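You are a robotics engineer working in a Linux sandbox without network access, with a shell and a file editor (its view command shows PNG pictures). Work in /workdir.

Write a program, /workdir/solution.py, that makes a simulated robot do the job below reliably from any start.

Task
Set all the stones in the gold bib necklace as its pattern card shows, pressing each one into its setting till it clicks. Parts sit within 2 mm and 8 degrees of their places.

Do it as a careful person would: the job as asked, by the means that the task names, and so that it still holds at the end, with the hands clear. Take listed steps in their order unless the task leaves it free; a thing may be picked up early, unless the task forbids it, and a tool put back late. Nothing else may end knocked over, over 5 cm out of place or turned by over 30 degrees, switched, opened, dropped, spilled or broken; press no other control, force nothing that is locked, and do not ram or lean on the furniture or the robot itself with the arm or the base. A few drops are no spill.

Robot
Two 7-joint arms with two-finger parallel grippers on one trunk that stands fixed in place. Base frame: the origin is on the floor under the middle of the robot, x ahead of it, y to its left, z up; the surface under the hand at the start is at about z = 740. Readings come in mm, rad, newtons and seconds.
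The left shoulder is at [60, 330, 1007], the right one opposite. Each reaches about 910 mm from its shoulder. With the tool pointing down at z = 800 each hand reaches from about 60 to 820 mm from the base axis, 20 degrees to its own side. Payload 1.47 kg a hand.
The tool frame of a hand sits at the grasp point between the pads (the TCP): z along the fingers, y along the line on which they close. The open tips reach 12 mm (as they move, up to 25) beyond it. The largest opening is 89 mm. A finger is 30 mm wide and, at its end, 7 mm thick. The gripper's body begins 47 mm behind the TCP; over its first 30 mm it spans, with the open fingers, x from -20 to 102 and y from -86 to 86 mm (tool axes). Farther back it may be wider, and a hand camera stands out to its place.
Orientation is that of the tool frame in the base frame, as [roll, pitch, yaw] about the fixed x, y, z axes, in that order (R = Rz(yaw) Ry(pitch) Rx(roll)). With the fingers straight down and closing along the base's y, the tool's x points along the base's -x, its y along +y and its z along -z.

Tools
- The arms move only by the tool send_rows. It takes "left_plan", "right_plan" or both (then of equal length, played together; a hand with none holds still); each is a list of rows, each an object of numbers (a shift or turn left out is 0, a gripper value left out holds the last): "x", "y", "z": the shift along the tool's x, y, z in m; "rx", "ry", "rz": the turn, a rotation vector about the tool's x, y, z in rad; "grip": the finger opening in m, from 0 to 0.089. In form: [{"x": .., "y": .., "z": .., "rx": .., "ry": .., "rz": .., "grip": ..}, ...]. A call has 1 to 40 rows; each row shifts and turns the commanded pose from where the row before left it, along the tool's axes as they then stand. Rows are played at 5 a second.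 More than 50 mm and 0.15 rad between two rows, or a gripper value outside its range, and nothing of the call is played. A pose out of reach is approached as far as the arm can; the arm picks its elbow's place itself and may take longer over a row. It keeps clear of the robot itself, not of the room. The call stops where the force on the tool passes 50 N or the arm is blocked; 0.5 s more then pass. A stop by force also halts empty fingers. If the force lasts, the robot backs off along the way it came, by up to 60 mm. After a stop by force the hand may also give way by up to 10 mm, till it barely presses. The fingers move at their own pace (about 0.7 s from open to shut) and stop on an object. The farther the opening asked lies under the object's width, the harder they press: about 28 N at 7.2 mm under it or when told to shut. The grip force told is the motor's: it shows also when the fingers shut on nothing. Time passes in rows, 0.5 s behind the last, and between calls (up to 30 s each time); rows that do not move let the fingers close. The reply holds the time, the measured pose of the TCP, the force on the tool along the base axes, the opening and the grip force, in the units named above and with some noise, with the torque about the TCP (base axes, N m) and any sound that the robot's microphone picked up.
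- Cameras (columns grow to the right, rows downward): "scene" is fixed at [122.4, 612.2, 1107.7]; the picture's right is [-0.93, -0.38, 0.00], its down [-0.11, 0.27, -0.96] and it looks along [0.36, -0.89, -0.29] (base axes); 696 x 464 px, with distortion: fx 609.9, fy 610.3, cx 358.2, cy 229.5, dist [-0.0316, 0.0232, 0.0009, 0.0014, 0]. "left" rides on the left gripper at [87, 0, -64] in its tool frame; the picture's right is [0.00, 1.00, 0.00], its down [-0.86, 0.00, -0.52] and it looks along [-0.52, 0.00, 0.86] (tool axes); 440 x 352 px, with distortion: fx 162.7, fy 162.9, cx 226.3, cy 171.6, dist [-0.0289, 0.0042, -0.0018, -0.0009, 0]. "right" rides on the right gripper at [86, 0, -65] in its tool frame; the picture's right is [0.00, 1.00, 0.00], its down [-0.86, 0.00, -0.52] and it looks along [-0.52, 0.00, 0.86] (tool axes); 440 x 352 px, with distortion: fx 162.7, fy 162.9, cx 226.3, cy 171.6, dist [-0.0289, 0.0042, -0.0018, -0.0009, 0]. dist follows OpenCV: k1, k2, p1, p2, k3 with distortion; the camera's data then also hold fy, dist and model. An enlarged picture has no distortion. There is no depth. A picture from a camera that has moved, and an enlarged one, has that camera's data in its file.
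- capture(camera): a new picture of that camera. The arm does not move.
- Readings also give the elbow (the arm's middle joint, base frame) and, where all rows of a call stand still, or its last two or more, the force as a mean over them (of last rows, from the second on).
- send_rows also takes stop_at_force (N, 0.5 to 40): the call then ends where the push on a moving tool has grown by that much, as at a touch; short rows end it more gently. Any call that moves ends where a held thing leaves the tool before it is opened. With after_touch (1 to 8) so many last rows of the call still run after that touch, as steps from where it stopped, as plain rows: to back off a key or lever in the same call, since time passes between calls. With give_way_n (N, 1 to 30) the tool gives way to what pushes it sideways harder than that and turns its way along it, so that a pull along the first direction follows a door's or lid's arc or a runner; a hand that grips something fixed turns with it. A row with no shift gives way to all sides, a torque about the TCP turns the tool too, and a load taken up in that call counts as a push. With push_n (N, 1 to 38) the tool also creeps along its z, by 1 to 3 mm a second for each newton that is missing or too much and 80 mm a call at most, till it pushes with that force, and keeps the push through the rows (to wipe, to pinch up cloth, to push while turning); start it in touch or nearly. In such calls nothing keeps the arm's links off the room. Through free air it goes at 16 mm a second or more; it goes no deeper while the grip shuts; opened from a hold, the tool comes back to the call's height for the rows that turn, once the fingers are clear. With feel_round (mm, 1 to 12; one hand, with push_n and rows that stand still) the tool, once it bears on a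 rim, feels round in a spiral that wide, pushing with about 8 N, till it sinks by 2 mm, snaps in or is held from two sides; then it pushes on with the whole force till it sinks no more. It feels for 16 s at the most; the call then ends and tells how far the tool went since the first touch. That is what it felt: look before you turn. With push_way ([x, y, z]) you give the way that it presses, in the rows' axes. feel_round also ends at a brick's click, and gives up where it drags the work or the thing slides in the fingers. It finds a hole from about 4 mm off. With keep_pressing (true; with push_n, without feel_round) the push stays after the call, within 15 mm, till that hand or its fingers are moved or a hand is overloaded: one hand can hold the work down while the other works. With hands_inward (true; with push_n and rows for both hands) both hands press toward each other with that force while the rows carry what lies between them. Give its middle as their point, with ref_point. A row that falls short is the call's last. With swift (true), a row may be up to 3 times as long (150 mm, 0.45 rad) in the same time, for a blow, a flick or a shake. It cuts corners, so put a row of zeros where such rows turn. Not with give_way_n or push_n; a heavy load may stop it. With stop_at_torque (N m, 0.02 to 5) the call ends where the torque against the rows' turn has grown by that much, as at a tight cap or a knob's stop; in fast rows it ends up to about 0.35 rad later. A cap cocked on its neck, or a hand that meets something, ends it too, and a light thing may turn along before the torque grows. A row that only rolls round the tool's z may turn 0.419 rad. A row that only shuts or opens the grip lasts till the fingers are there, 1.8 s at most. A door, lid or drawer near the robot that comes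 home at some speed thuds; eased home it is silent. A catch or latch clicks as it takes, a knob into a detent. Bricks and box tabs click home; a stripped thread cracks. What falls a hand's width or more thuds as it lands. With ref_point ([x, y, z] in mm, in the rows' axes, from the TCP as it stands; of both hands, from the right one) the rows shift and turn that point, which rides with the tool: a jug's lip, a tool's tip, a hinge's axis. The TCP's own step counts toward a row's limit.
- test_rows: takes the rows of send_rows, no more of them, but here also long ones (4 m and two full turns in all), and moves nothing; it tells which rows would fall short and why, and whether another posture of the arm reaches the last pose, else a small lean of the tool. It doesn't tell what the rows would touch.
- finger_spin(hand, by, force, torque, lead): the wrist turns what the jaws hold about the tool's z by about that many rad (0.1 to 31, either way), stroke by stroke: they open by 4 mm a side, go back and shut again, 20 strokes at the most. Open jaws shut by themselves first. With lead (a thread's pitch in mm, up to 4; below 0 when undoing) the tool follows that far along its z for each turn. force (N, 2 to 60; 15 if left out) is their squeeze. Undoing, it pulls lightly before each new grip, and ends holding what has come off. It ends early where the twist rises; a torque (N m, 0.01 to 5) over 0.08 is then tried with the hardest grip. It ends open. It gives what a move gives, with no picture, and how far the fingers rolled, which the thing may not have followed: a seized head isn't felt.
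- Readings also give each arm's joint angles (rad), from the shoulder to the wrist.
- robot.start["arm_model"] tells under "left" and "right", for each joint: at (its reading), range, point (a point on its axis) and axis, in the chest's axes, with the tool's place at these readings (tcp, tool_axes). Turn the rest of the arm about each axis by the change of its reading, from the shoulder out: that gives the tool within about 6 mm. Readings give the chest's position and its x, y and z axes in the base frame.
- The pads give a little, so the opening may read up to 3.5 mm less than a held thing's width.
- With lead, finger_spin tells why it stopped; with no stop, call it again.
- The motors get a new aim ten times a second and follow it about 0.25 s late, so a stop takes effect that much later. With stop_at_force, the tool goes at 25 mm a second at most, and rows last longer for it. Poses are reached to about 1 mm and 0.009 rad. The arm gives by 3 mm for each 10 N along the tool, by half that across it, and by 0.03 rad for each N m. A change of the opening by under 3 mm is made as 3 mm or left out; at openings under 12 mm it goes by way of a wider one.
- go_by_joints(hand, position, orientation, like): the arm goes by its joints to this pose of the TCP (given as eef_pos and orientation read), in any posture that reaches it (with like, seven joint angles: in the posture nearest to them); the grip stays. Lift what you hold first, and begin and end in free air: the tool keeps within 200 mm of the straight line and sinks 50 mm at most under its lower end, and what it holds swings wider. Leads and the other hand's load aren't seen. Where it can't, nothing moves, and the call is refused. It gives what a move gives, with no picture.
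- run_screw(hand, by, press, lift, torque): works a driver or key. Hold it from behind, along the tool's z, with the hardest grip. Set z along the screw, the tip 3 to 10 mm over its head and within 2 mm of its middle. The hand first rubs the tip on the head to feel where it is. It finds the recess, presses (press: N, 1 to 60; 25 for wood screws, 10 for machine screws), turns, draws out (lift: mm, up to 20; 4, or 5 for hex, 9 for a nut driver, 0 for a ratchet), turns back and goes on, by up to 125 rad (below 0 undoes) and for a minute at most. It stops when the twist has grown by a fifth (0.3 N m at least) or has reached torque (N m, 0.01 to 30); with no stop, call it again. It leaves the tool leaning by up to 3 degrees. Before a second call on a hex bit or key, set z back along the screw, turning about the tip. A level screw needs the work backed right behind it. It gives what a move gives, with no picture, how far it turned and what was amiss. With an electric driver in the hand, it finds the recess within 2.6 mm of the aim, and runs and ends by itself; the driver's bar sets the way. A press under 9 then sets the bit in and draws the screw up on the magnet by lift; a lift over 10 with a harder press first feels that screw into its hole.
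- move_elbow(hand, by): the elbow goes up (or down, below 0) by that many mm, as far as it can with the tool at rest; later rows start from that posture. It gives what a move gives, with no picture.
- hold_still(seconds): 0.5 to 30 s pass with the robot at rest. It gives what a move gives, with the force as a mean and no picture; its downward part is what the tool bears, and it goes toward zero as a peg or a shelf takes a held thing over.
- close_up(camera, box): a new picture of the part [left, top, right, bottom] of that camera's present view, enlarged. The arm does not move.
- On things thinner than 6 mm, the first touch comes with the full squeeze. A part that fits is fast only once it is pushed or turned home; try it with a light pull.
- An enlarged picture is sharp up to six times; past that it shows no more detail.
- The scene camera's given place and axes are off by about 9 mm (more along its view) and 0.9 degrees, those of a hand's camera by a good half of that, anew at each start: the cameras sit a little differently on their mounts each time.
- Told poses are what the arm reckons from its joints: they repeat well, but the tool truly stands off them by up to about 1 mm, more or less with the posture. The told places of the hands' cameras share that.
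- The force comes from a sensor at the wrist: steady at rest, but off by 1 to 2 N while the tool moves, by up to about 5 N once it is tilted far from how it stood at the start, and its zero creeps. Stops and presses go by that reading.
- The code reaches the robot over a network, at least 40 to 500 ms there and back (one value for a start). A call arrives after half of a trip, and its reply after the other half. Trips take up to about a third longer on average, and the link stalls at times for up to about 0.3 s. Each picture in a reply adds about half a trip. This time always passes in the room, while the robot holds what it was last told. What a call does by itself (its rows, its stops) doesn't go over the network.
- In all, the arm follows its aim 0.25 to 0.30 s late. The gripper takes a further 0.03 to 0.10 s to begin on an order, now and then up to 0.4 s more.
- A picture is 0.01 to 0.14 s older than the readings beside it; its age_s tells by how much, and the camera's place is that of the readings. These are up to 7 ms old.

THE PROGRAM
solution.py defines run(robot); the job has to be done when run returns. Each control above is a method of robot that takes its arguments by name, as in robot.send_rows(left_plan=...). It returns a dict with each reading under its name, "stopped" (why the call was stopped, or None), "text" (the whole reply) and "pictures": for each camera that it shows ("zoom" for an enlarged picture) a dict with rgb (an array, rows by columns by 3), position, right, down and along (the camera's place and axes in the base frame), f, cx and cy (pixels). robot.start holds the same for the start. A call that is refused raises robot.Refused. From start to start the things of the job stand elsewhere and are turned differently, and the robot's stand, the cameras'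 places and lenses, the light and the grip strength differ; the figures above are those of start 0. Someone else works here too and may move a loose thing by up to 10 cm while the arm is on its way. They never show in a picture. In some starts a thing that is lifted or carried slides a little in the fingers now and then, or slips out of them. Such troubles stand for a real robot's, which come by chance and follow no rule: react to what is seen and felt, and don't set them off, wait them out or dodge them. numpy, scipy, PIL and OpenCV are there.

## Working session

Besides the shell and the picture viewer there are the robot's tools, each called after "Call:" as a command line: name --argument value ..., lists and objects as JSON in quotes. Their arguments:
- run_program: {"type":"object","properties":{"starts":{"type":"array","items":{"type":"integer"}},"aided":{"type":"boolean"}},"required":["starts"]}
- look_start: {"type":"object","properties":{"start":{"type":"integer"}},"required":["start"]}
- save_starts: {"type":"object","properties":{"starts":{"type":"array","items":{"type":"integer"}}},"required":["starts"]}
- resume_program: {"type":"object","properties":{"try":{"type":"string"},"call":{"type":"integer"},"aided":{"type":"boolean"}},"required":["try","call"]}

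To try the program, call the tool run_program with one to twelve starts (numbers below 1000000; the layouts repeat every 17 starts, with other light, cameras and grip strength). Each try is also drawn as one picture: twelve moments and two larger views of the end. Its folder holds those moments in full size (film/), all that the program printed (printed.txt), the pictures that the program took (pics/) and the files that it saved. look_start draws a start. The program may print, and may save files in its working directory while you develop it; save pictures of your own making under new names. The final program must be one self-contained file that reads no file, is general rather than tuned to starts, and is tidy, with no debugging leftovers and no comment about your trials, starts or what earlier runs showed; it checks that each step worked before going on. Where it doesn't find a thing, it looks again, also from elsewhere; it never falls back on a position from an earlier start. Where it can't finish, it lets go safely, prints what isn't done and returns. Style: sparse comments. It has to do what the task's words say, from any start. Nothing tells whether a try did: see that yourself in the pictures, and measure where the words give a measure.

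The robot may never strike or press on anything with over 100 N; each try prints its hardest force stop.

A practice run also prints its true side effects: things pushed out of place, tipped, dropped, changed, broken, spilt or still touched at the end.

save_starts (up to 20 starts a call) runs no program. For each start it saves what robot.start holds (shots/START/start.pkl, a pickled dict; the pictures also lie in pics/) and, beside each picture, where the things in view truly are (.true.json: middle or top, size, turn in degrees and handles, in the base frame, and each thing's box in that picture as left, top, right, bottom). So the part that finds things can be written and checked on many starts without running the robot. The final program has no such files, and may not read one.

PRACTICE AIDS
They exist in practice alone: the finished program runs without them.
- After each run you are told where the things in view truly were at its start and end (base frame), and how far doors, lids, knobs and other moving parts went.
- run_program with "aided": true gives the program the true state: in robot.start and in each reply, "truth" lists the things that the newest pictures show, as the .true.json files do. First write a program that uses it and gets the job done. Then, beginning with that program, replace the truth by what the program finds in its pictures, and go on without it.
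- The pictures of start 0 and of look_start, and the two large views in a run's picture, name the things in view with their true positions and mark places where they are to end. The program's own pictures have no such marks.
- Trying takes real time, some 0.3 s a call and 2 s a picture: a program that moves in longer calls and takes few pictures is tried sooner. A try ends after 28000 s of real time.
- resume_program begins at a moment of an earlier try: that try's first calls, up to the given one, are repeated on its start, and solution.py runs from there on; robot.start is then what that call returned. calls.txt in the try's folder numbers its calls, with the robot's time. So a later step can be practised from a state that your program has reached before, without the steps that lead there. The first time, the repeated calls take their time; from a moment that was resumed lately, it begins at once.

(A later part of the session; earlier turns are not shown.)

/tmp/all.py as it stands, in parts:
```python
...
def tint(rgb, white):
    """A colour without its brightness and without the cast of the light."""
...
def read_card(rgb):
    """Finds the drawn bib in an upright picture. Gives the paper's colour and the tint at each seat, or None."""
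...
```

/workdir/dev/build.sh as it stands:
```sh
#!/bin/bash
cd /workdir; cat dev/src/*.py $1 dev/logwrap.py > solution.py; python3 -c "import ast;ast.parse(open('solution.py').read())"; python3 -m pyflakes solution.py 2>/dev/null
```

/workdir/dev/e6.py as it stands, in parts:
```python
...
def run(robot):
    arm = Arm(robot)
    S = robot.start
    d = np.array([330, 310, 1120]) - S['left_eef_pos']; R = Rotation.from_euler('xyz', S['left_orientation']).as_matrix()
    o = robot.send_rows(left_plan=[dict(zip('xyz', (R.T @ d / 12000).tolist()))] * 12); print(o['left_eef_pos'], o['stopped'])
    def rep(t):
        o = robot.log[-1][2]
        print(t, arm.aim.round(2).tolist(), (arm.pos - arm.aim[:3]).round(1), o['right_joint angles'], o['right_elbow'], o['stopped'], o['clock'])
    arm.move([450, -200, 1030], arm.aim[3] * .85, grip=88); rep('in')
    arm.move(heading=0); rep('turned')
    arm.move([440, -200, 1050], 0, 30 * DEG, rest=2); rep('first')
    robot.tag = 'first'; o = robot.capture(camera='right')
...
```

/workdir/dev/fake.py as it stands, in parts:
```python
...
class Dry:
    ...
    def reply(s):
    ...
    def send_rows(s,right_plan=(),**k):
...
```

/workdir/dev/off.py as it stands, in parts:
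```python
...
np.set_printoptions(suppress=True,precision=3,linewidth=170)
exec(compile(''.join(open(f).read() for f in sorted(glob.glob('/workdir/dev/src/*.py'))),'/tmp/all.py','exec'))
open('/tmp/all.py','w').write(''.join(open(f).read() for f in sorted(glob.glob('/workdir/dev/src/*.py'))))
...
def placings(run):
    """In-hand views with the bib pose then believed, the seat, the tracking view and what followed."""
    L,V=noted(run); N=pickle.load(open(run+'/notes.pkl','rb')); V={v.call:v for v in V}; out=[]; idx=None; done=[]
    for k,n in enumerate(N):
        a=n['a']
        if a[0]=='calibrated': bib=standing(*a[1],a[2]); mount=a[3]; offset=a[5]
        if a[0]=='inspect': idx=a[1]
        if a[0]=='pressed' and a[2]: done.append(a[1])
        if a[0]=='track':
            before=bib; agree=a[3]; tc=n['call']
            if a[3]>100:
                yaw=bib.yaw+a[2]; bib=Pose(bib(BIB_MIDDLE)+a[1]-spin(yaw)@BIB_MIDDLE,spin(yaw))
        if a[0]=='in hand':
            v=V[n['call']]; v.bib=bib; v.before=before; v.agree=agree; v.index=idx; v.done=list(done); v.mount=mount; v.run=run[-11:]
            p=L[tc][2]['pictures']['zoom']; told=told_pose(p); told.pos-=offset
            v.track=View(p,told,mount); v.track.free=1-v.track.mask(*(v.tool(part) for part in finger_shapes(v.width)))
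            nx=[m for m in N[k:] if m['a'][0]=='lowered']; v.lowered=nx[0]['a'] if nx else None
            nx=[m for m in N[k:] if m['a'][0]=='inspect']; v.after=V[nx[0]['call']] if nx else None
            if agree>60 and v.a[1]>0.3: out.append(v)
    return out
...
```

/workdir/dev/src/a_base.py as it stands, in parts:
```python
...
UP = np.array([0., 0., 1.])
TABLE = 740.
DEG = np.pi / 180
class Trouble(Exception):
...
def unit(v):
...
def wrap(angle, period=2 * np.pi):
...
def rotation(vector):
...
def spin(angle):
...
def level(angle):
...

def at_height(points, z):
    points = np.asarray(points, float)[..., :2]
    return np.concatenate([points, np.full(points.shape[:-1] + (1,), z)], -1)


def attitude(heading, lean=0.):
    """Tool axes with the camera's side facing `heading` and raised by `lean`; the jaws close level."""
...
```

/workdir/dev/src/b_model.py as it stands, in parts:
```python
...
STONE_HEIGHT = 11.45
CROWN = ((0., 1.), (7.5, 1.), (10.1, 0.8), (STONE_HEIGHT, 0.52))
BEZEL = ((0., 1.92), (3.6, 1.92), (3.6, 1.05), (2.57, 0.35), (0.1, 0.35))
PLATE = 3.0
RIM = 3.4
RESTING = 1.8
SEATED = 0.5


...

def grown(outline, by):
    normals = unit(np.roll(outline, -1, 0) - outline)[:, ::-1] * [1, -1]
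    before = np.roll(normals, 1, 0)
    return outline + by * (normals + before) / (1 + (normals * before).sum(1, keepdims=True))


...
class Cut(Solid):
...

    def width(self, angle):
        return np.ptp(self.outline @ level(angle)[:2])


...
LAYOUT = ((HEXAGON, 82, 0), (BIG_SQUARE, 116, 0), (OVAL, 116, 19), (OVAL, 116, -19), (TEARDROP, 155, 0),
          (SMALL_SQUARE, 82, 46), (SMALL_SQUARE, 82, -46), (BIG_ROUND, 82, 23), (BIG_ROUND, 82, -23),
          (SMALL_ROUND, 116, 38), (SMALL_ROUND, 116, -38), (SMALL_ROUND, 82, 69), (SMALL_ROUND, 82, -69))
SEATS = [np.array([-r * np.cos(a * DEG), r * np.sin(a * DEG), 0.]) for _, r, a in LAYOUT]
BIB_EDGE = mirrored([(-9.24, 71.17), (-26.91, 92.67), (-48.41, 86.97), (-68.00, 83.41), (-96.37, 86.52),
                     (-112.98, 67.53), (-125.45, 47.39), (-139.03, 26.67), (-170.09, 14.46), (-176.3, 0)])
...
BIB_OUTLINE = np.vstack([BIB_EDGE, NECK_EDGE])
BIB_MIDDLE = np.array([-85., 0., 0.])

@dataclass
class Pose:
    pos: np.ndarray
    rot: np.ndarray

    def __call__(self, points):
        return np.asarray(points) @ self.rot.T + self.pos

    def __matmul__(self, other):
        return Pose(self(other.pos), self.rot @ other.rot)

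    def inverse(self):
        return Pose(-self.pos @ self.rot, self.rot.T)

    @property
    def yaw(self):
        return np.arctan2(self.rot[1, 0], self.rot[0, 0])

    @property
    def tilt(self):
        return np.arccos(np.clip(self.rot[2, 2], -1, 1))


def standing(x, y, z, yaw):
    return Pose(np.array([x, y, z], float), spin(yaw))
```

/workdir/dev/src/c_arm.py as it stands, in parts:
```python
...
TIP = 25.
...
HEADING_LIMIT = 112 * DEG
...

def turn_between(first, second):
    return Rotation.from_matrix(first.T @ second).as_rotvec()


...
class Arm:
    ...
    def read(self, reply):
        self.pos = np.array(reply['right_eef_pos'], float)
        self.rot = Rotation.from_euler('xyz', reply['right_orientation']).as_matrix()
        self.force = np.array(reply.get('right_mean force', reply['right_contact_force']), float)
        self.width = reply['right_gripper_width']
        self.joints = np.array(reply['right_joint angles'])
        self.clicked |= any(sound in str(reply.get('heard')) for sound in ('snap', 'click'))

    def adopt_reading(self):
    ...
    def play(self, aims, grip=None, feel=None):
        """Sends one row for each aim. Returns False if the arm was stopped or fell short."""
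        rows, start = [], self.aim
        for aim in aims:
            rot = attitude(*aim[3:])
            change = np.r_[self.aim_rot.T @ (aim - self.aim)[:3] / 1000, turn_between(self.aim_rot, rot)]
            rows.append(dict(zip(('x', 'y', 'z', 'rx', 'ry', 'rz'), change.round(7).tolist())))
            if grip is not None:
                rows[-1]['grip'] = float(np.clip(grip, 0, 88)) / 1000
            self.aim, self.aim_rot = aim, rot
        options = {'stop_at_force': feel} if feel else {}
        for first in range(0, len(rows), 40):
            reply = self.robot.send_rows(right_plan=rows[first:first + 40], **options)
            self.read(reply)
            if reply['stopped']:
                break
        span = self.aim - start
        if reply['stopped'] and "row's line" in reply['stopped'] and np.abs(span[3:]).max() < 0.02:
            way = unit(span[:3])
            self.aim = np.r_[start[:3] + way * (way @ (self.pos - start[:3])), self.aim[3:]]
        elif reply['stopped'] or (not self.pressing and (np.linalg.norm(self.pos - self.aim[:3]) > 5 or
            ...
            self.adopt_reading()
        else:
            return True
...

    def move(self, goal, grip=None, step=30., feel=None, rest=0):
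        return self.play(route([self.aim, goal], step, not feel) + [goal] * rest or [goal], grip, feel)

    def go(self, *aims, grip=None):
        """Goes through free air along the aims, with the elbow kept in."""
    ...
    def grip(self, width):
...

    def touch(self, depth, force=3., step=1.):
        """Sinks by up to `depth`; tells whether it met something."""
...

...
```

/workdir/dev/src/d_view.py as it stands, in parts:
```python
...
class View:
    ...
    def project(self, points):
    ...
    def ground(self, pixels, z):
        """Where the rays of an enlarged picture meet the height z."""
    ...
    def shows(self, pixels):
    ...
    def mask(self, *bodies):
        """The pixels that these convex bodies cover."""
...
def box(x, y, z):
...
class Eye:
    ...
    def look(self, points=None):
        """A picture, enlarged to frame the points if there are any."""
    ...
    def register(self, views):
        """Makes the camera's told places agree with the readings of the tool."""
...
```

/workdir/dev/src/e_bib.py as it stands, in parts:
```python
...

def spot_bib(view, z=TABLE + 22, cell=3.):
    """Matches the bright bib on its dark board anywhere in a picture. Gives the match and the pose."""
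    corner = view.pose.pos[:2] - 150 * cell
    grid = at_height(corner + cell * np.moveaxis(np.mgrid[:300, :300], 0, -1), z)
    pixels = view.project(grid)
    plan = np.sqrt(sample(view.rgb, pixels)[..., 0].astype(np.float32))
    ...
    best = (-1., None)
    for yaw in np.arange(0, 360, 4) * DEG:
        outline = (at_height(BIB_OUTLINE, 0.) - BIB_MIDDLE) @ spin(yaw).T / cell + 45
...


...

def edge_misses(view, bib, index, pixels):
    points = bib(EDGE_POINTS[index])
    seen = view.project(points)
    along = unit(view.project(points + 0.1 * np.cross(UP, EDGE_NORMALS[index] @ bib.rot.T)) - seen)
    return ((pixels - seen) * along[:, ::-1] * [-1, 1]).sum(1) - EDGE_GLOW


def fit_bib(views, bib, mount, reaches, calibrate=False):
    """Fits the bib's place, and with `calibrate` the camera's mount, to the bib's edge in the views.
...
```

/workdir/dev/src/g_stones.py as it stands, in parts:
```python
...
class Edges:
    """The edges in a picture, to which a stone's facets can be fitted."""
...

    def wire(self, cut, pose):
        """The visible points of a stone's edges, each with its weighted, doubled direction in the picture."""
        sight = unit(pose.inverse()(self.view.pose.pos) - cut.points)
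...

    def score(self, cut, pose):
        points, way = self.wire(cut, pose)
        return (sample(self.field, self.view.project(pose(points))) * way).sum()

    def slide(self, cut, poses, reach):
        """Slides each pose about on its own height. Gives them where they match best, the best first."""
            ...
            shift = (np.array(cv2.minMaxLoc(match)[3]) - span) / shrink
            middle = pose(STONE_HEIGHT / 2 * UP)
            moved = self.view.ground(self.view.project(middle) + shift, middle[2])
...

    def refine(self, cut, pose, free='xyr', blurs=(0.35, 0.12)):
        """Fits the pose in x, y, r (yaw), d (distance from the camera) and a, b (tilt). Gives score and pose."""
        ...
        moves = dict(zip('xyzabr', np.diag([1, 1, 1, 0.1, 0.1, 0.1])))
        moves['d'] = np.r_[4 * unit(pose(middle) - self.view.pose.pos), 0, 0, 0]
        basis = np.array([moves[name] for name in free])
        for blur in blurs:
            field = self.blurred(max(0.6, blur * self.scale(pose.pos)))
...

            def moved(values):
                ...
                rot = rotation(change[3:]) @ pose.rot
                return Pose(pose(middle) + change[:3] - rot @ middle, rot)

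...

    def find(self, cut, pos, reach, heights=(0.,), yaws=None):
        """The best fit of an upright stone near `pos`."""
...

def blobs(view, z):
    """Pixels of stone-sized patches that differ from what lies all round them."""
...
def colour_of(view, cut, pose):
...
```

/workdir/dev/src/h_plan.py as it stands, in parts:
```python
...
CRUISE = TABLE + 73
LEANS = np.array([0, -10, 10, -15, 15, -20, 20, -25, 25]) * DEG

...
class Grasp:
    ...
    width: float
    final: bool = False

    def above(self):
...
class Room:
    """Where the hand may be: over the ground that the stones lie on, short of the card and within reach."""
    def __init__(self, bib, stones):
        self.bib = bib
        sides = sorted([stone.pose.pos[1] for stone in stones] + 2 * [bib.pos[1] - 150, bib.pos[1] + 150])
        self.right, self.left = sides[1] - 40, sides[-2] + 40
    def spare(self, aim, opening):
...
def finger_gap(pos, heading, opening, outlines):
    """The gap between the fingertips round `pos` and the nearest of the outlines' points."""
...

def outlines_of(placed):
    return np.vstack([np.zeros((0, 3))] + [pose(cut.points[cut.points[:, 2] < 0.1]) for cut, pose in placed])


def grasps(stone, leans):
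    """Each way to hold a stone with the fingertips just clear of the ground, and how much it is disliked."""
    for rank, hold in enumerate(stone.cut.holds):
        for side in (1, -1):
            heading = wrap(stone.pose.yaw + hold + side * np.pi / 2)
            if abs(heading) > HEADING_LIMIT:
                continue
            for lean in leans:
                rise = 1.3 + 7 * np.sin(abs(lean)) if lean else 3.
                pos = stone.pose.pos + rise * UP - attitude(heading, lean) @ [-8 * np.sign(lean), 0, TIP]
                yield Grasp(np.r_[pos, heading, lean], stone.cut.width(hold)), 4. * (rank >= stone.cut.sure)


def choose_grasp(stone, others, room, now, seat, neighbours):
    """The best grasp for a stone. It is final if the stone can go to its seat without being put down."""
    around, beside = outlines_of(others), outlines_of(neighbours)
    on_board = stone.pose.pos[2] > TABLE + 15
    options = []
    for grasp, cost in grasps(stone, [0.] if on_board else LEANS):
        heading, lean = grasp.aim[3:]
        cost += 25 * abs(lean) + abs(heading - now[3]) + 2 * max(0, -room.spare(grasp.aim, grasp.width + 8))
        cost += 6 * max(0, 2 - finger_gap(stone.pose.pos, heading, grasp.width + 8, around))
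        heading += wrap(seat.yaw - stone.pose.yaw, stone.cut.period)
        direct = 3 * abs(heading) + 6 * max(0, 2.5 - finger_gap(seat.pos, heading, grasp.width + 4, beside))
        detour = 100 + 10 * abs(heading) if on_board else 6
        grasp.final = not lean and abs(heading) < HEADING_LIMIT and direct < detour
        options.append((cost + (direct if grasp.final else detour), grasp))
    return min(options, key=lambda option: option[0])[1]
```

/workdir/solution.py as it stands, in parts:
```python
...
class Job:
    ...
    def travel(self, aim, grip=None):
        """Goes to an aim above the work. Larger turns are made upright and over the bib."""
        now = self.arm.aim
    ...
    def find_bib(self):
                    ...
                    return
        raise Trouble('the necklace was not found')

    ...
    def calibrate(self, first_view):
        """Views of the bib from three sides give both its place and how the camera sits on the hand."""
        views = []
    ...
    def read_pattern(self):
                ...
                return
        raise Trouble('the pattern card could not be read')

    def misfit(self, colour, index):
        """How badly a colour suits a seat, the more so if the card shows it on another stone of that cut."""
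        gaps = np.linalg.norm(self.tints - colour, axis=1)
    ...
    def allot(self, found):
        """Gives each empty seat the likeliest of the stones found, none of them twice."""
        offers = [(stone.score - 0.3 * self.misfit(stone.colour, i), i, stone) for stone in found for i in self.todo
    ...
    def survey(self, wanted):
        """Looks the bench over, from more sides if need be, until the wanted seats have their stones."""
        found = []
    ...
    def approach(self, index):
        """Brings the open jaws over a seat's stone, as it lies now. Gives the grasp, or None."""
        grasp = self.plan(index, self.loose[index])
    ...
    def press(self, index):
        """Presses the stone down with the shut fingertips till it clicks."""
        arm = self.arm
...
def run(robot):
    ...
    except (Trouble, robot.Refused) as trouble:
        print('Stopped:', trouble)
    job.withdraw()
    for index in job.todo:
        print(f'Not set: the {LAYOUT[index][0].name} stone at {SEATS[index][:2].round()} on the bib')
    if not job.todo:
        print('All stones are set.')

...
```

View /tmp/a.png

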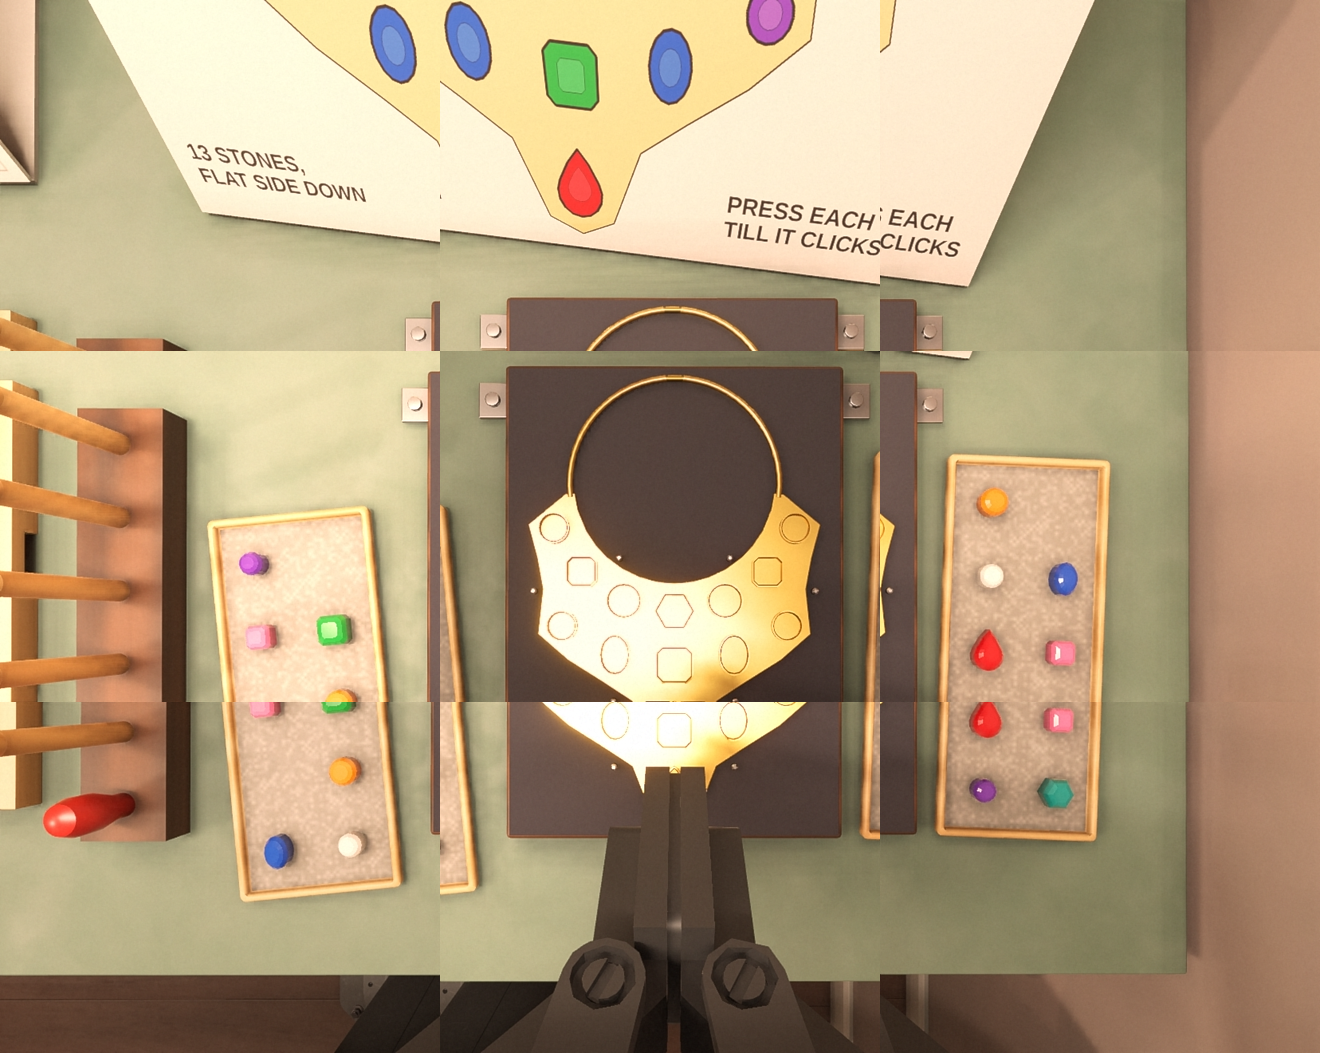

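```bash
cd /workdir; cp -r dev/src dev/src_v11; python3 - <<'EOF'
def sub(p,a,b):
    s=open(p).read(); assert s.count(a)==1,(p,a,s.count(a)); open(p,'w').write(s.replace(a,b))
def between(p,a,b,new):
    s=open(p).read(); i=s.index(a); j=s.index(b,i) if b else len(s); open(p,'w').write(s[:i]+new+s[j:])
A,B,C,D,E,G,H=['/workdir/dev/src/'+n for n in 'a_base.py b_model.py c_arm.py d_view.py e_bib.py g_stones.py h_plan.py'.split()]
sub(A,'''def at_height(''','''def bearing(vector):
    return np.arctan2(vector[1], vector[0])


def at_height(''')
sub(B,"RIM = 3.4\n","")
sub(B,"SEATED = 0.5\n","")
sub(B,"CROWN = (","STONE_MIDDLE = 5.1 * UP\nCROWN = (")
sub(B,'''def grown(outline, by):
    normals = unit(np.roll(outline, -1, 0) - outline)[:, ::-1] * [1, -1]
''','''def side_normals(outline):
    return unit(np.roll(outline, -1, 0) - outline)[:, ::-1] * [1, -1]


def grown(outline, by):
    normals = side_normals(outline)
''')
sub(B,'''    def width(self, angle):
        return np.ptp(self.outline @ level(angle)[:2])
''','''    def upright(self, foot):
        return [Pose(foot, spin(yaw)) for yaw in np.arange(0, self.period - 0.01, 7.5 * DEG)]

    def tumbled(self, foot):
        """The poses of a stone that lies upside down, on its side or on the slope of its crown."""
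        turns = [pose.rot @ rotation([0, np.pi, 0]) for pose in self.upright(foot)]
        sides = {round(bearing(normal) % self.period, 2) for normal, a, b in
                 zip(side_normals(self.outline), self.outline, np.roll(self.outline, -1, 0))
                 if abs((a + b) @ unit(b - a)) < np.linalg.norm(b - a) + 1}
        turns += [spin(yaw) @ rotation([0, tilt, 0]) @ spin(-side)
                  for side in sides for tilt in (90 * DEG, 120 * DEG) for yaw in np.arange(0, 360, 10) * DEG]
        return [Pose(foot - self.foot(Pose(np.zeros(3), turn)), turn) for turn in turns]

    def foot(self, pose):
        """The point under the stone's middle, as low as its lowest corner."""
        return at_height(pose(STONE_MIDDLE), pose(self.corners)[:, 2].min())
''')
sub(B,"return np.arctan2(self.rot[1, 0], self.rot[0, 0])","return bearing(self.rot[:, 0])")
# arm
sub(C,"        self.width = reply['right_gripper_width']\n","        self.width, self.squeeze = reply['right_gripper_width'], reply['right_gripper_force']\n")
between(C,"        span = self.aim - start\n","    def move(",'''        span, miss = self.aim - start, self.pos - self.aim[:3]
        astray = np.linalg.norm(miss) > 5 or np.linalg.norm(turn_between(self.rot, self.aim_rot)) > 0.05
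        if reply['stopped'] and "row's line" in reply['stopped'] and np.abs(span[3:]).max() < 0.02:
            way = unit(span[:3])
            self.aim = np.r_[start[:3] + way * (way @ (self.pos - start[:3])), self.aim[3:]]
            return False
        if reply['stopped'] or (astray and not self.pressing):
            self.adopt_reading()
            return False
        if np.linalg.norm(span[:3]) > 3.5 and not self.pressing:
            self.aim = self.aim + np.r_[miss / 2, 0, 0]
        return True

''')
sub(C,'''        """Sends one row for each aim. Returns False if the arm was stopped or fell short."""
''','''        """Sends one row for each aim. Returns False if the arm was stopped or fell short.

        Rows are steps from a commanded pose that isn't told, so its estimate is drawn toward the readings.
        """
''')
between(C,"    def touch(",None,'''    def touch(self, goal):
        """Sinks slowly toward an aim till it meets something."""
        self.move(goal, step=1., feel=3.)
''')
sub(C,'''def turn_between(''','''def raised(aim, by):
    return aim + [0, 0, by, 0, 0]


def turn_between(''')
# stones
s=open(G).read()
s=s.replace("def wire(self, cut, pose)","def wire(self, solid, pose)").replace("def score(self, cut, pose)","def score(self, solid, pose)").replace("def slide(self, cut,","def slide(self, solid,").replace("def refine(self, cut,","def refine(self, solid,")
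i=s.index('    def wire('); j=s.index('    def find(')
s=s[:i]+s[i:j].replace('cut.','solid.').replace('(cut, pose)','(solid, pose)').replace("a stone's edges","a solid's edges").replace("STONE_HEIGHT / 2 * UP","STONE_MIDDLE")+s[j:]
open(G,'w').write(s)
sub(G,"        middle = STONE_MIDDLE\n        moves","        moves")
sub(G,"np.r_[4 * unit(pose(middle) - self.view.pose.pos), 0, 0, 0]","np.r_[4 * unit(pose(STONE_MIDDLE) - self.view.pose.pos), 0, 0, 0]")
sub(G,"Pose(pose(middle) + change[:3] - rot @ middle, rot)","Pose(pose(STONE_MIDDLE) + change[:3] - rot @ STONE_MIDDLE, rot)")
sub(G,"free='xyr', blurs=(0.35, 0.12)):","free):")
sub(G,"for blur in blurs:","for blur in (0.35, 0.12):")
between(G,"    def find(","def blobs(",'''    def find(self, solid, poses, reach, free='xyr'):
        """The best fit that any of the poses leads to, with its score."""
        fits = [self.refine(solid, pose, free) for pose in self.slide(solid, poses, reach)[:3]]
        return max(fits, key=lambda fit: fit[0], default=(0., poses[0]))

    def find_stone(self, cut, foot, reach):
        """A stone is taken to stand upright unless it fits clearly better askew or tumbled."""
        score, pose = self.find(cut, cut.upright(foot), reach)
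        if score < 0.4:
            for poses in (cut.upright(foot), cut.tumbled(foot)):
                other_score, other = self.find(cut, poses, reach, 'xyrab')
                if other_score > score + 0.05 and other.tilt > 3 * DEG:
                    score, pose = other_score, other
        return score, pose


''')
# plan
between(H,"@dataclass\nclass Stone","@dataclass\nclass Grasp",'''@dataclass
class Stone:
    cut: Cut
    pose: Pose
    colour: np.ndarray
    score: float
    checked: bool = False

    @property
    def foot(self):
        return self.cut.foot(self.pose)

    @property
    def tumbled(self):
        return self.pose.tilt > 45 * DEG

    def holds(self):
        """Bearings of the lines on which the jaws can close on it, each with how much it is disliked."""
        if self.tumbled and self.pose.tilt < 150 * DEG:
            return [(bearing(self.pose.rot[:, 2]) + np.pi / 2, 0.)]
        return [(bearing(self.pose.rot @ level(hold)), 4. * (rank >= self.cut.sure))
                for rank, hold in enumerate(self.cut.holds)]


''')
sub(H,'''    final: bool = False
''','''    final: bool = False  # the stone can go to its seat without being put down
    rolls: bool = False  # leaning the hand back turns the stone's crown up
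''')
sub(H,"sorted([stone.pose.pos[1] for","sorted([stone.foot[1] for")
between(H,"def outlines_of(",None,'''def outlines_of(placed):
    return np.vstack([np.zeros((0, 3))] + [pose(cut.points) for cut, pose in placed])


def grasps(stone, leans):
    """Each way to hold a stone with the fingertips just clear of the ground, and how much it is disliked."""
    for line, cost in stone.holds():
        width = np.ptp(stone.pose(stone.cut.corners) @ level(line))
        for heading in wrap(line + np.array([1, -1]) * np.pi / 2):
            if abs(heading) > HEADING_LIMIT:
                continue
            rolls = stone.tumbled and stone.pose.rot[:, 2] @ level(heading) > -0.4
            for lean in leans:
                rise = 1.3 + 7 * np.sin(abs(lean)) if lean else 3.
                pos = stone.foot + rise * UP - attitude(heading, lean) @ [-8 * np.sign(lean), 0, TIP]
                yield Grasp(np.r_[pos, heading, lean], width, rolls=rolls), cost


def choose_grasp(stone, others, room, now, seat, neighbours, failed):
    """The best grasp for a stone. Those like the aims in `failed` are avoided."""
    around, beside = outlines_of(others), outlines_of(neighbours)
    on_board = stone.foot[2] > TABLE + 15
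    options = []
    for grasp, cost in grasps(stone, [0.] if on_board and not stone.tumbled else LEANS):
        heading, lean = grasp.aim[3:]
        cost += 25 * max(0, stone.pose.tilt + lean - 1.2) - 50 if grasp.rolls else 25 * abs(lean)
        cost += abs(heading - now[3]) + 2 * max(0, -room.spare(grasp.aim, grasp.width + 8))
        cost += 6 * max(0, 2 - finger_gap(stone.foot, heading, grasp.width + 8, around))
        cost += sum(15 * np.cos(heading - aim[3]) ** 4 for aim in failed if np.linalg.norm(aim - grasp.aim) < 40)
        heading += wrap(seat.yaw - stone.pose.yaw, stone.cut.period)
        direct = 3 * abs(heading) + 6 * max(0, 2.5 - finger_gap(seat.pos, heading, grasp.width + 4, beside))
        detour = 100 + 10 * abs(heading) if on_board and not stone.pose.tilt else 6
        grasp.final = not lean and not stone.pose.tilt and abs(heading) < HEADING_LIMIT and direct < detour
        options.append((cost + (direct if grasp.final else detour), grasp))
    return min(options, key=lambda option: option[0])[1]
''')
sub(H,"LEANS = np.array([0, -10, 10, -15, 15, -20, 20, -25, 25]) * DEG","LEANS = np.array([0, -10, 10, -15, 15, -20, 20, -25, 25, -30]) * DEG")
sub(E,"\n\n\n\ndef edge_misses","\n\n\ndef edge_misses")
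EOF
cat > dev/src/i_job.py <<'EOF'


# ---------------------------------------------------------------- the job

BOARD = np.array([[-184., -107.], [74., 107.]])
RELAY_SPOTS = np.array([(-30., 0.), (-5., -28.), (-5., 28.), (22., 0.)])
SURVEY_STATIONS = ((-130, 0, 257), (-50, 90, 210), (-190, -70, 230))
SURVEY_TILES = [(u, v) for u, vs in ((-215, (-235, 255)), (-25, (-235, 255, 10)), (-215, [10]), (165, (-235, 255)))
                for v in vs]
note = lambda *a, **k: None


class Job:
    def __init__(self, robot):
        self.robot = robot
        self.arm = Arm(robot)
        self.eye = Eye(robot, self.arm)
        self.bib = self.room = self.white = self.tints = None
        self.bib_touched = False
        self.todo = list(range(len(LAYOUT)))
        self.loose = {}
        self.shunned, self.failed = [], []

    def seat(self, index):
        return self.bib @ Pose(SEATS[index] + RESTING * UP, np.eye(3))

    def set_stones(self):
        return [(LAYOUT[i][0], self.seat(i)) for i in range(len(LAYOUT)) if i not in self.todo]

    def ground_under(self, pos):
        local = self.bib.inverse()(pos)[:2]
        if cv2.pointPolygonTest(BIB_OUTLINE.astype(np.float32), tuple(local), False) > 0:
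            return self.bib.pos[2] + RESTING
        if (local > BOARD[0]).all() and (local < BOARD[1]).all():
            return self.bib.pos[2] - PLATE
        return TABLE + 4

    def lifted(self):
        now = self.arm.aim
        return raised(now, max(0, CRUISE - now[2]))

    def travel(self, aim, grip=None):
        """Goes to an aim above the work. Larger turns are made upright and over the bib."""
        now, way = self.arm.aim, [self.lifted()]
        if abs(aim[3] - now[3]) > 0.3:
            local = np.clip(self.bib.inverse()(now[:3]), [-130, -60, 0], [-15, 60, 200])
            hub = at_height(self.bib(local), max(CRUISE, min(now[2], aim[2])))
            way += [np.r_[hub, now[3], 0], np.r_[hub, aim[3], 0]]
        return self.arm.go(*way, aim, grip=grip)

    def over_bib(self, u, v, height, lean=0.):
        return np.r_[self.bib([u, v, height]), self.bib.yaw, lean]

    # -- getting to know the bench

    def park_left(self):
        start = self.robot.start
        axes = Rotation.from_euler('xyz', start['left_orientation']).as_matrix()
        shift = (np.array([330., 310., 1120.]) - start['left_eef_pos']) @ axes / 1000
        count = int(np.linalg.norm(shift) / 0.035) + 1
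        self.robot.send_rows(left_plan=[dict(zip('xyz', (shift / count).tolist()))] * count)

    def find_bib(self):
        for pos in ((440, -200, 1050), (580, -200, 1050), (440, -80, 1050), (480, -310, 1050)):
            self.arm.go(np.r_[pos, 0.85 * self.arm.aim[3], 0], np.r_[pos, 0, 0], np.r_[pos, 0, 30 * DEG], grip=88)
            view = self.eye.look()
            match, bib = spot_bib(view)
            note('bib', match, bib.pos)
            if match > 0.75:
                self.bib = bib
                if self.calibrate(view):
                    return
        raise Trouble('the necklace was not found')

    def look_at_bib(self, margin):
        return self.eye.look(self.bib(at_height(BIB_EDGE + margin * unit(BIB_EDGE - BIB_MIDDLE[:2]), 0.)))

    def calibrate(self, first_view):
        """Views of the bib from three sides give both its place and how the camera sits on the hand."""
        views = []
        for heading, height in ((0, 155), (0, 85), (-90, 85), (-90, 155), (90, 155), (90, 85)):
            heading = self.bib.yaw + heading * DEG
            pos = self.bib(BIB_MIDDLE + height * UP) - 45 * level(heading)
            self.arm.go(np.r_[pos, self.arm.aim[3], 0], np.r_[pos, heading, 0], grip=0)
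            views.append(self.look_at_bib(20))
        self.eye.register(views + [first_view])
        bib, mount, agreeing = fit_bib(views, self.bib, self.eye.mount, (14, 8, 4, 2, 1, 1), calibrate=True)
        note('calibrated', bib.pos, bib.yaw, mount, agreeing, self.eye.offset, self.eye.on_tool.pos)
        if agreeing > 120:
            self.bib, self.eye.mount = bib, mount
        return agreeing > 120

    def track_bib(self):
        """The bib has some play between its pins. If it is farther off than that, it is sought anew."""
        for height in (None, 200, 290):
            if height:
                self.travel(self.over_bib(-130, 0, height, 31 * DEG))
                self.bib = spot_bib(self.eye.look())[1]
            self.travel(self.over_bib(-130, 0, 120), grip=0)
            bib, _, agreeing = fit_bib([self.look_at_bib(20)], self.bib, self.eye.mount, (12, 6, 3, 1.5, 1))
            note('track', bib(BIB_MIDDLE) - self.bib(BIB_MIDDLE), bib.yaw - self.bib.yaw, agreeing)
            if agreeing > 150:
                self.bib, self.bib_touched = bib, False
                return
        raise Trouble('the necklace was lost from sight')

    def read_pattern(self):
        for u, v in ((15, 0), (-30, 70), (-30, -70), (-80, 0)):
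            self.travel(self.over_bib(u, v, 357, 45 * DEG), grip=88)
            pattern = read_card(self.eye.look().rgb)
            if pattern:
                self.white, self.tints = pattern
                note('card', self.white, self.tints.round(2).tolist())
                return
        raise Trouble('the pattern card could not be read')

    # -- finding the stones

    def misfit(self, colour, index):
        """How badly a colour suits a seat, the more so if the card shows it on another stone of that cut."""
        gaps = np.linalg.norm(self.tints - colour, axis=1)
        return 3 * gaps[index] - 2 * min(gap for gap, (cut, *_) in zip(gaps, LAYOUT) if cut is LAYOUT[index][0])

    def stone(self, view, cut, score, pose):
        return Stone(cut, pose, tint(colour_of(view, cut, pose), self.white), score)

    def look_closely(self, cut, foot, reach):
        view = self.eye.look(foot + box((-12 - reach, 12 + reach), (-12 - reach, 12 + reach), (0, 12)))
        stone = self.stone(view, cut, *Edges(view).find_stone(cut, foot, reach))
        note('close', cut.name, stone.score, stone.foot, stone.foot - foot, stone.pose.tilt / DEG,
             view=view, cut=cut, pose=stone.pose)
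        return stone

    def may_lie_at(self, pos):
        """Rules out the set stones, those drawn on the card and what is far from the work."""
        u, v, _ = self.bib.inverse()(pos)
        return (abs(v) < 320 and -340 < u < (85 if abs(v) < 180 else 180)
                and all(np.linalg.norm((pos - seat.pos)[:2]) > 10 for _, seat in self.set_stones()))

    def stones_in(self, view):
        edges, found = Edges(view), []
        smooth = cv2.blur(view.rgb, (7, 7))
        for pixel in blobs(view, TABLE + 12):
            z = self.ground_under(view.ground(pixel, self.bib.pos[2] + 5))
            foot = view.ground(pixel, z + 7) - 7 * UP
            colour = tint(smooth[int(pixel[1]), int(pixel[0])], self.white)
            for cut in {LAYOUT[i][0] for i in self.todo if self.misfit(colour, i) < 0.7 and self.may_lie_at(foot)}:
                score, pose = edges.find(cut, cut.upright(foot), 7)
                if score > 0.13 and view.shows(view.project(pose(cut.corners))).all():
                    found.append(self.stone(view, cut, score, pose))
        return found

    def allot(self, found, wanted):
        """Gives each empty seat the likeliest of the stones found, none of them twice."""
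        offers = [(stone.score - 0.3 * self.misfit(stone.colour, i) + 0.04 * (i in wanted), i, stone)
                  for stone in found for i in self.todo
                  if stone.cut is LAYOUT[i][0] and self.misfit(stone.colour, i) < 0.6]
        self.loose = {}
        for _, index, stone in sorted(offers, key=lambda offer: -offer[0]):
            if index not in self.loose and all(np.linalg.norm((stone.foot - other.foot)[:2]) > 13
                                               for other in self.loose.values()):
                self.loose[index] = stone

    def sift(self, found, wanted):
        """Allots the stones found. Doubtful ones must bear an enlarged look, the more so in an odd place."""
        while True:
            self.allot(found, wanted)
            doubtful = [stone for i, stone in self.loose.items() if i in wanted and not stone.checked]
            if not doubtful:
                return
            found[:] = [stone for stone in found if stone is not doubtful[0]]
            stone = self.look_closely(doubtful[0].cut, doubtful[0].foot, 6) if doubtful[0].score < 0.4 else doubtful[0]
            u, v, _ = self.bib.inverse()(stone.foot)
            odd = u > 75 or abs(v) > 265 or any(np.linalg.norm(stone.foot - spot) < 8 for spot in self.shunned)
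            if stone.score > (0.38 if odd else 0.28) and self.may_lie_at(stone.foot):
                stone.checked = True
                found.append(stone)

    def survey(self, wanted):
        """Looks the bench over, from more sides if need be, until the wanted seats have their stones."""
        found = []
        for station in SURVEY_STATIONS:
            self.travel(self.over_bib(*station, 31 * DEG), grip=0)
            for count, (u, v) in enumerate(SURVEY_TILES, 1):
                found += self.stones_in(self.eye.look(self.bib(box((u - 116, u + 116), (v - 145, v + 145), [-15]))))
                if count >= 4:
                    self.sift(found, wanted)
                    if all(i in self.loose and self.loose[i].score > 0.34 for i in wanted):
                        break
            note('survey', count, {i: (s.foot.round().tolist(), round(float(s.score), 2)) for i, s in self.loose.items()})
            if all(i in self.loose for i in wanted):
                break
        self.loose = {i: stone for i, stone in self.loose.items() if stone.checked or stone.score > 0.3}

    def inspect(self, index, reach):
        """Looks at a seat's stone from close by. Tells whether it is there."""
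        foot = self.loose[index].foot
        stone = self.look_closely(LAYOUT[index][0], at_height(foot, self.ground_under(foot)), reach)
        note('inspect', index, stone.score, self.misfit(stone.colour, index))
        if stone.score > 0.3 and self.misfit(stone.colour, index) < 0.75 and self.may_lie_at(stone.foot):
            self.loose[index] = stone
            return True
        self.shunned.append(foot)
        return False

    # -- handling a stone

    def plan(self, index):
        others = self.set_stones() + [(other.cut, other.pose) for i, other in self.loose.items() if i != index]
        return choose_grasp(self.loose[index], others, self.room, self.arm.aim, self.seat(index), self.set_stones(),
                            self.failed)

    def approach(self, index):
        """Brings the open jaws over a seat's stone, as it lies now. Gives the grasp, or None."""
        grasp = self.plan(index)
        for _ in range(3):
            self.travel(grasp.above(), grasp.width + 8)
            if not self.inspect(index, 12):
                return None
            grasp = self.plan(index)
            change = grasp.above() - self.arm.aim
            if np.linalg.norm(change[:3]) < 8 and np.hypot(*change[3:]) < 0.3:
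                break
        return grasp if self.travel(grasp.above(), grasp.width + 8) else None

    def holding(self, grasp):
        return self.arm.squeeze > 8 and abs(self.arm.width - grasp.width) < 5.5

    def pick(self, stone, grasp):
        """Takes hold of a stone. Gives its pose in the hand, or None."""
        arm = self.arm
        if stone.foot[2] > TABLE + 15 and not stone.pose.tilt:
            arm.move(grasp.aim, step=5., feel=5.)
        else:
            if arm.move(raised(grasp.aim, 1), step=5., feel=5.):
                arm.touch(raised(grasp.aim, -9))
            note('floor', arm.pos[2] - grasp.aim[2])
            arm.shift(np.clip(grasp.aim[2] + 1 - arm.pos[2], 1., 1.5 if grasp.aim[4] else 3.) * UP)
        high = arm.pos[2] - grasp.aim[2]
        if high < (5 if self.failed else 3):
            arm.grip(grasp.width - 8)
        hold = Pose(arm.pos, arm.rot).inverse() @ stone.pose
        note('picked', grasp.aim[3:] / DEG, arm.pos - grasp.aim[:3], arm.width - grasp.width, hold.pos, grasp.final, grasp.rolls)
        hold.pos[1] -= hold(STONE_MIDDLE)[1]
        if self.holding(grasp):
            grasp.final &= abs(high) < 2 and abs(arm.width - grasp.width) < 1.5
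            return hold
        self.failed.append(grasp.aim)
        self.let_go(grasp.width + 8)
        return None

    def let_go(self, opening):
        self.arm.grip(opening)
        self.arm.move(self.lifted())

    def carry(self, aim, grasp):
        return self.travel(raised(aim, max(12, CRUISE - aim[2]))) and self.holding(grasp)

    def relay(self, index, grasp, hold):
        """Stands the stone on the board inside the neck ring, where it can be taken anew."""
        arm, cut = self.arm, LAYOUT[index][0]
        heading, lean = grasp.aim[3:]
        if grasp.rolls:
            heading, lean = self.bib.yaw, 48 * DEG
        elif self.loose[index].tumbled:
            heading = np.copysign(1.8, heading)
        elif not lean:
            heading = np.clip(self.heading_for(cut, hold), -1.8, 1.8)
        turned = Pose(np.zeros(3), attitude(heading, lean))
        lowest = turned(np.vstack([hold(cut.corners), box((-15, 15), [0], [TIP])]))[:, 2].min()
        others = [other.foot for i, other in self.loose.items() if i != index]
        spots = sorted(self.bib(at_height(RELAY_SPOTS, -PLATE)),
                       key=lambda spot: -min([45.] + [np.linalg.norm(spot - other) for other in others]))
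        for spot in spots:
            aim = np.r_[spot - at_height(turned(hold(STONE_MIDDLE)), lowest), heading, lean]
            if not self.carry(aim, grasp):
                break
            self.loose[index].pose = standing(*spot, (turned @ hold).yaw)
            if arm.move(raised(aim, 5), step=5., feel=5.):
                arm.touch(raised(aim, -25))
                break
        held = self.holding(grasp)
        note('relayed', arm.pos - aim[:3], held)
        self.let_go(arm.width + 6)
        return held

    def heading_for(self, cut, hold):
        now = Pose(self.arm.pos, self.arm.rot) @ hold
        return self.arm.aim[3] + wrap(self.bib.yaw - now.yaw, cut.period)

    def seating_aim(self, index, hold):
        heading = self.heading_for(LAYOUT[index][0], hold)
        return np.r_[self.seat(index).pos - attitude(heading) @ hold.pos, heading, 0]

    def line_up(self, index, hold):
        """Sees the held stone and its setting in one picture. Gives the aim that brings them together, or None."""
        cut, base = LAYOUT[index][0], self.bib @ Pose(SEATS[index], np.eye(3))
        held = Pose(self.arm.pos, self.arm.rot) @ hold
        view = self.eye.look(np.vstack([held(1.2 * cut.corners), base(1.25 * cut.setting.corners)]))
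        expected, edges = view.tool @ hold, Edges(view)
        score, seen = edges.find(cut, [Pose(expected.pos, spin(expected.yaw + turn * DEG)) for turn in (0, -5, 5)], 4)
        freer, loose = edges.refine(cut, seen, 'xyrdab')
        note('in hand', score, (seen.pos - expected.pos) @ view.tool.rot, wrap(seen.yaw - expected.yaw) / DEG,
             freer, loose.pos[2] - seen.pos[2], loose.tilt / DEG, view=view, cut=cut, pose=seen)
        if score < 0.22 or np.linalg.norm(seen.pos - expected.pos) > 1.7 or (
                freer > score + 0.04 and (loose.tilt > 4 * DEG or abs(loose.pos[2] - seen.pos[2]) > 3)):
            return None
        view.free &= 1 - view.mask(seen(1.06 * cut.corners))
        score, setting = Edges(view).find(cut.setting, [base], 4, 'xy')
        note('setting', index, score, setting.pos - base.pos, view=view, cut=cut, pose=setting)
        if score < 0.2:
            return None
        self.bib = Pose(self.bib.pos + setting.pos - base.pos, self.bib.rot)
        return self.seating_aim(index, view.tool.inverse() @ seen)

    def land(self, aim):
        """Sinks the stone into its setting. If it bears on the rim, it is lifted and tried again."""
        arm = self.arm
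        if not arm.move(raised(aim, 9), step=6., feel=5.):
            return False
        miss = np.zeros(5)
        for allowed in (0.55, 0.55, 1.):
            if not arm.move(raised(aim - miss, 3.5), step=3., feel=5.):
                return False
            arm.touch(raised(aim - miss, -3))
            note('landed', arm.pos - aim[:3])
            if arm.pos[2] < aim[2] + allowed:
                return True
            miss[:2] = 0.6 * (arm.pos - aim[:3])[:2]
        return False

    def place(self, index, grasp, hold):
        """Puts the held stone into its setting or, failing that, down for a new grasp. False if it is lost."""
        for _ in range(2 * grasp.final):
            aim = self.seating_aim(index, hold)
            if not self.carry(aim - np.r_[15 * level(aim[3]), 0, 0], grasp):
                break
            self.bib_touched = True
            aim = self.line_up(index, hold)
            if aim is None:
                break
            if self.land(aim) and self.holding(grasp):
                self.let_go(self.arm.width + 4)
                self.loose[index].pose = self.seat(index)
                return True
        return self.relay(index, grasp, hold)

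    def in_setting(self, index):
        stone, seat = self.loose[index], self.seat(index)
        return (np.linalg.norm(stone.foot - seat.pos) < 1.7 and stone.pose.tilt < 4 * DEG
                and abs(wrap(stone.pose.yaw - seat.yaw, stone.cut.period)) < 12 * DEG)

    def press(self, index):
        """Presses the stone down with the shut fingertips till it clicks."""
        arm = self.arm
        top = np.r_[self.seat(index).pos + (STONE_HEIGHT + TIP) * UP, arm.aim[3], 0]
        arm.move(raised(top, CRUISE - top[2]), grip=0, rest=1)
        arm.clicked, self.bib_touched = False, True
        if arm.move(raised(top, 3), step=5., feel=5., rest=2):
            unloaded, sink = arm.force, 7.
            arm.pressing = True
            for _ in range(16):
                load = arm.force - unloaded
                if arm.clicked or load[2] > 43 or arm.pos[2] < top[2] - 4.5:
                    break
                if not arm.shift(np.r_[0.3 * load[:2], -sink], step=2., rest=2):
                    break
                sink = np.clip((46 - (arm.force - unloaded)[2]) / 3.5, 1., 4.)
                note('  load', arm.force - unloaded, arm.pos - top[:3], arm.aim[:3] - top[:3])
            note('pressed', index, arm.clicked)
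            arm.pressing = False
        arm.move(raised(top, 5), step=6.)
        arm.move(self.lifted())
        return arm.clicked

    def set_stone(self, index):
        self.shunned, self.failed = [], []
        for _ in range(10):
            if self.bib_touched:
                self.track_bib()
            if index not in self.loose:
                self.survey([index])
            if index not in self.loose:
                return
            grasp = self.approach(index)
            hold = self.pick(self.loose[index], grasp) if grasp else None
            if hold is None or not self.place(index, grasp, hold):
                del self.loose[index]
            elif self.in_setting(index) and self.inspect(index, 4) and self.in_setting(index) and self.press(index):
                del self.loose[index]
                self.todo.remove(index)
                return

    def work(self):
        self.park_left()
        self.find_bib()
        self.read_pattern()
        self.survey(self.todo)
        self.room = Room(self.bib, self.loose.values())
        self.arm.linkage.elbow_limit = min(self.arm.linkage.elbow_limit, self.room.right + 150)
        for _ in range(2):
            for index in list(self.todo):
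                self.set_stone(index)

    def withdraw(self):
        """Sets down what the hand may hold and takes it clear of the work."""
        arm = self.arm
        if arm.squeeze > 8 and arm.width > 8:
            arm.touch(raised(arm.aim, TABLE + TIP - arm.aim[2]))
            self.let_go(arm.width + 6)
        arm.move(self.lifted())
        if self.bib:
            self.travel(self.over_bib(-130, 0, 200, 31 * DEG))


def run(robot):
    job = Job(robot)
    try:
        job.work()
    except (Trouble, robot.Refused) as trouble:
        print('Stopped:', trouble)
    job.withdraw()
    for index in job.todo:
        print(f'Not set: the {LAYOUT[index][0].name} stone at {SEATS[index][:2].round()} on the bib')
    if not job.todo:
        print('All stones are set.')
EOF
python3 - <<'EOF'
p='/workdir/dev/src/e_bib.py'; s=open(p).read()
s=s.replace("def spot_bib(view, z=TABLE + 22, cell=3.):","def spot_bib(view, cell=3.):").replace("0, -1), z)\n    pixels","0, -1), PLATE_LEVEL)\n    pixels")
s=s.replace("for yaw in np.arange(0, 360, 4) * DEG:","for yaw in np.arange(-180, 180, 4) * DEG:")
open(p,'w').write(s)
p='/workdir/dev/src/b_model.py'; s=open(p).read()
s=s.replace("PLATE = 3.0\n","PLATE = 3.0\nPLATE_LEVEL = TABLE + 23\n"); open(p,'w').write(s)
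EOF
dev/build.sh; cat dev/fake.py
```

```text
"""Kinematic dry run: elbow and reach for every layout."""
exec(open('dev/off.py').read())
LAY=pickle.load(open('dev/layouts.pkl','rb'))
import os; DBG=os.environ.get('D')
class Dry:
    class Refused(Exception): pass
    def __init__(s,S):
        s.start=S; s.K=Linkage(S); s.q=np.array(S['right_joint angles']); s.T=s.K.place(s.q)[0]; s.w=88; s.E=[]; s.n=0; s.t=0; s.sw=0; s.miss=0; s.J=9
    def reply(s):
        T,_,e=s.K.place(s.q); s.n+=1; s.t+=.8
        return {'right_eef_pos':T.pos,'right_orientation':Rotation.from_matrix(T.rot).as_euler('xyz'),'right_contact_force':[0,0,0],'right_gripper_width':s.w,'right_joint angles':s.q,'stopped':None}
    def send_rows(s,right_plan=(),**k):
        for r in right_plan:
            sh=np.array([r[a]*1000 for a in 'xyz']); tw=np.array([r[a] for a in('rx','ry','rz')])
            assert np.linalg.norm(sh)<50 and np.linalg.norm(tw)<(.15 if sh.any() or tw[:2].any() else .419),r
            s.T=s.T@Pose(sh,rotation(tw)); s.q=s.K.reach(s.K.reach(s.q,s.T),s.T); T,_,e=s.K.place(s.q); s.E.append(e); s.t+=.2
            s.miss=max(s.miss,np.linalg.norm(T.pos-s.T.pos)); s.J=min(s.J,np.minimum(s.q-s.K.limits[0],s.K.limits[1]-s.q).min())
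        return s.reply()
    def go_by_joints(s,like,**k): s.q=np.array(like); s.sw+=1; return s.reply()
for s in map(int,sys.argv[1:] or range(17)):
    O,st,_=LAY[s]; rng=np.random.default_rng(s); t0=time.time()
    r=Dry(pickle.load(open(f'shots/{s}/start.pkl','rb'))); job=Job(r); arm=job.arm; job.bib=bib=standing(*O,763,0)
    pos=(440,-200,1050); arm.go(np.r_[pos,0.85*arm.aim[3],0],np.r_[pos,0,0],np.r_[pos,0,30*DEG])
    for heading,height in ((0,155),(0,85),(-90,85),(-90,155),(90,155),(90,85)):
        heading*=DEG; pos=bib(BIB_MIDDLE+height*UP)-45*level(heading); arm.go(np.r_[pos,arm.aim[3],0],np.r_[pos,heading,0])
    job.travel(job.over_bib(15,0,357,45*DEG)); job.travel(job.over_bib(-130,0,257,31*DEG)); e0=np.array(r.E)[:,1].min(); r.E=[]
    left=[Stone(cutof(t),standing(*t['centre'][:2],744,rng.uniform(-4,4)*DEG),0,0) for t in st]
    for i,(c,*_) in enumerate(LAYOUT): k=[a.cut for a in left].index(c); job.loose[i]=left.pop(k)
    job.room=Room(bib,job.loose.values()); arm.linkage.elbow_limit=min(-335,job.room.right+150); H=[]
    for i in range(13):
        while True:
            g=job.plan(i,job.loose[i]); job.travel(g.above()); arm.move(g.aim); hold=tool_at(g.aim).inverse()@job.loose[i].pose
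            if DBG: print('  ',i,g.aim[:3].round(),(g.aim[3:]/DEG).round(),round(job.room.spare(g.aim,g.width+8)),r.q.round(2),r.E[-1].round(),np.array(r.E)[:,1].min().round(),r.sw,round(r.miss),round(r.J,2))
            if g.final: break
            aim=job.aim_for(hold,bib(RELAY),g.aim[3]); job.carry(aim,g); arm.move(aim); job.loose[i].pose=standing(*bib(RELAY),job.loose[i].pose.yaw)
        aim=job.aim_for(hold,job.seat(i).pos,job.heading_for(i,hold)); job.carry(aim,g); arm.move(aim)
        H.append(f"{aim[3]/DEG:.0f}/{min(99,finger_gap(job.seat(i).pos,aim[3],g.width+4,outlines_of(job.set_stones()))):.0f}"); job.todo.remove(i); del job.loose[i]
    E=np.array(r.E)
    print(s,O,'wall-limit',O[1]-315+128,'elbow',e0.round(),E[:,1].min().round(),E[:,1].max().round(),'z',E[:,2].min().round(),'swings',r.sw,'miss',round(r.miss,1),'J',round(r.J,2),'cpu',round(time.time()-t0))
```

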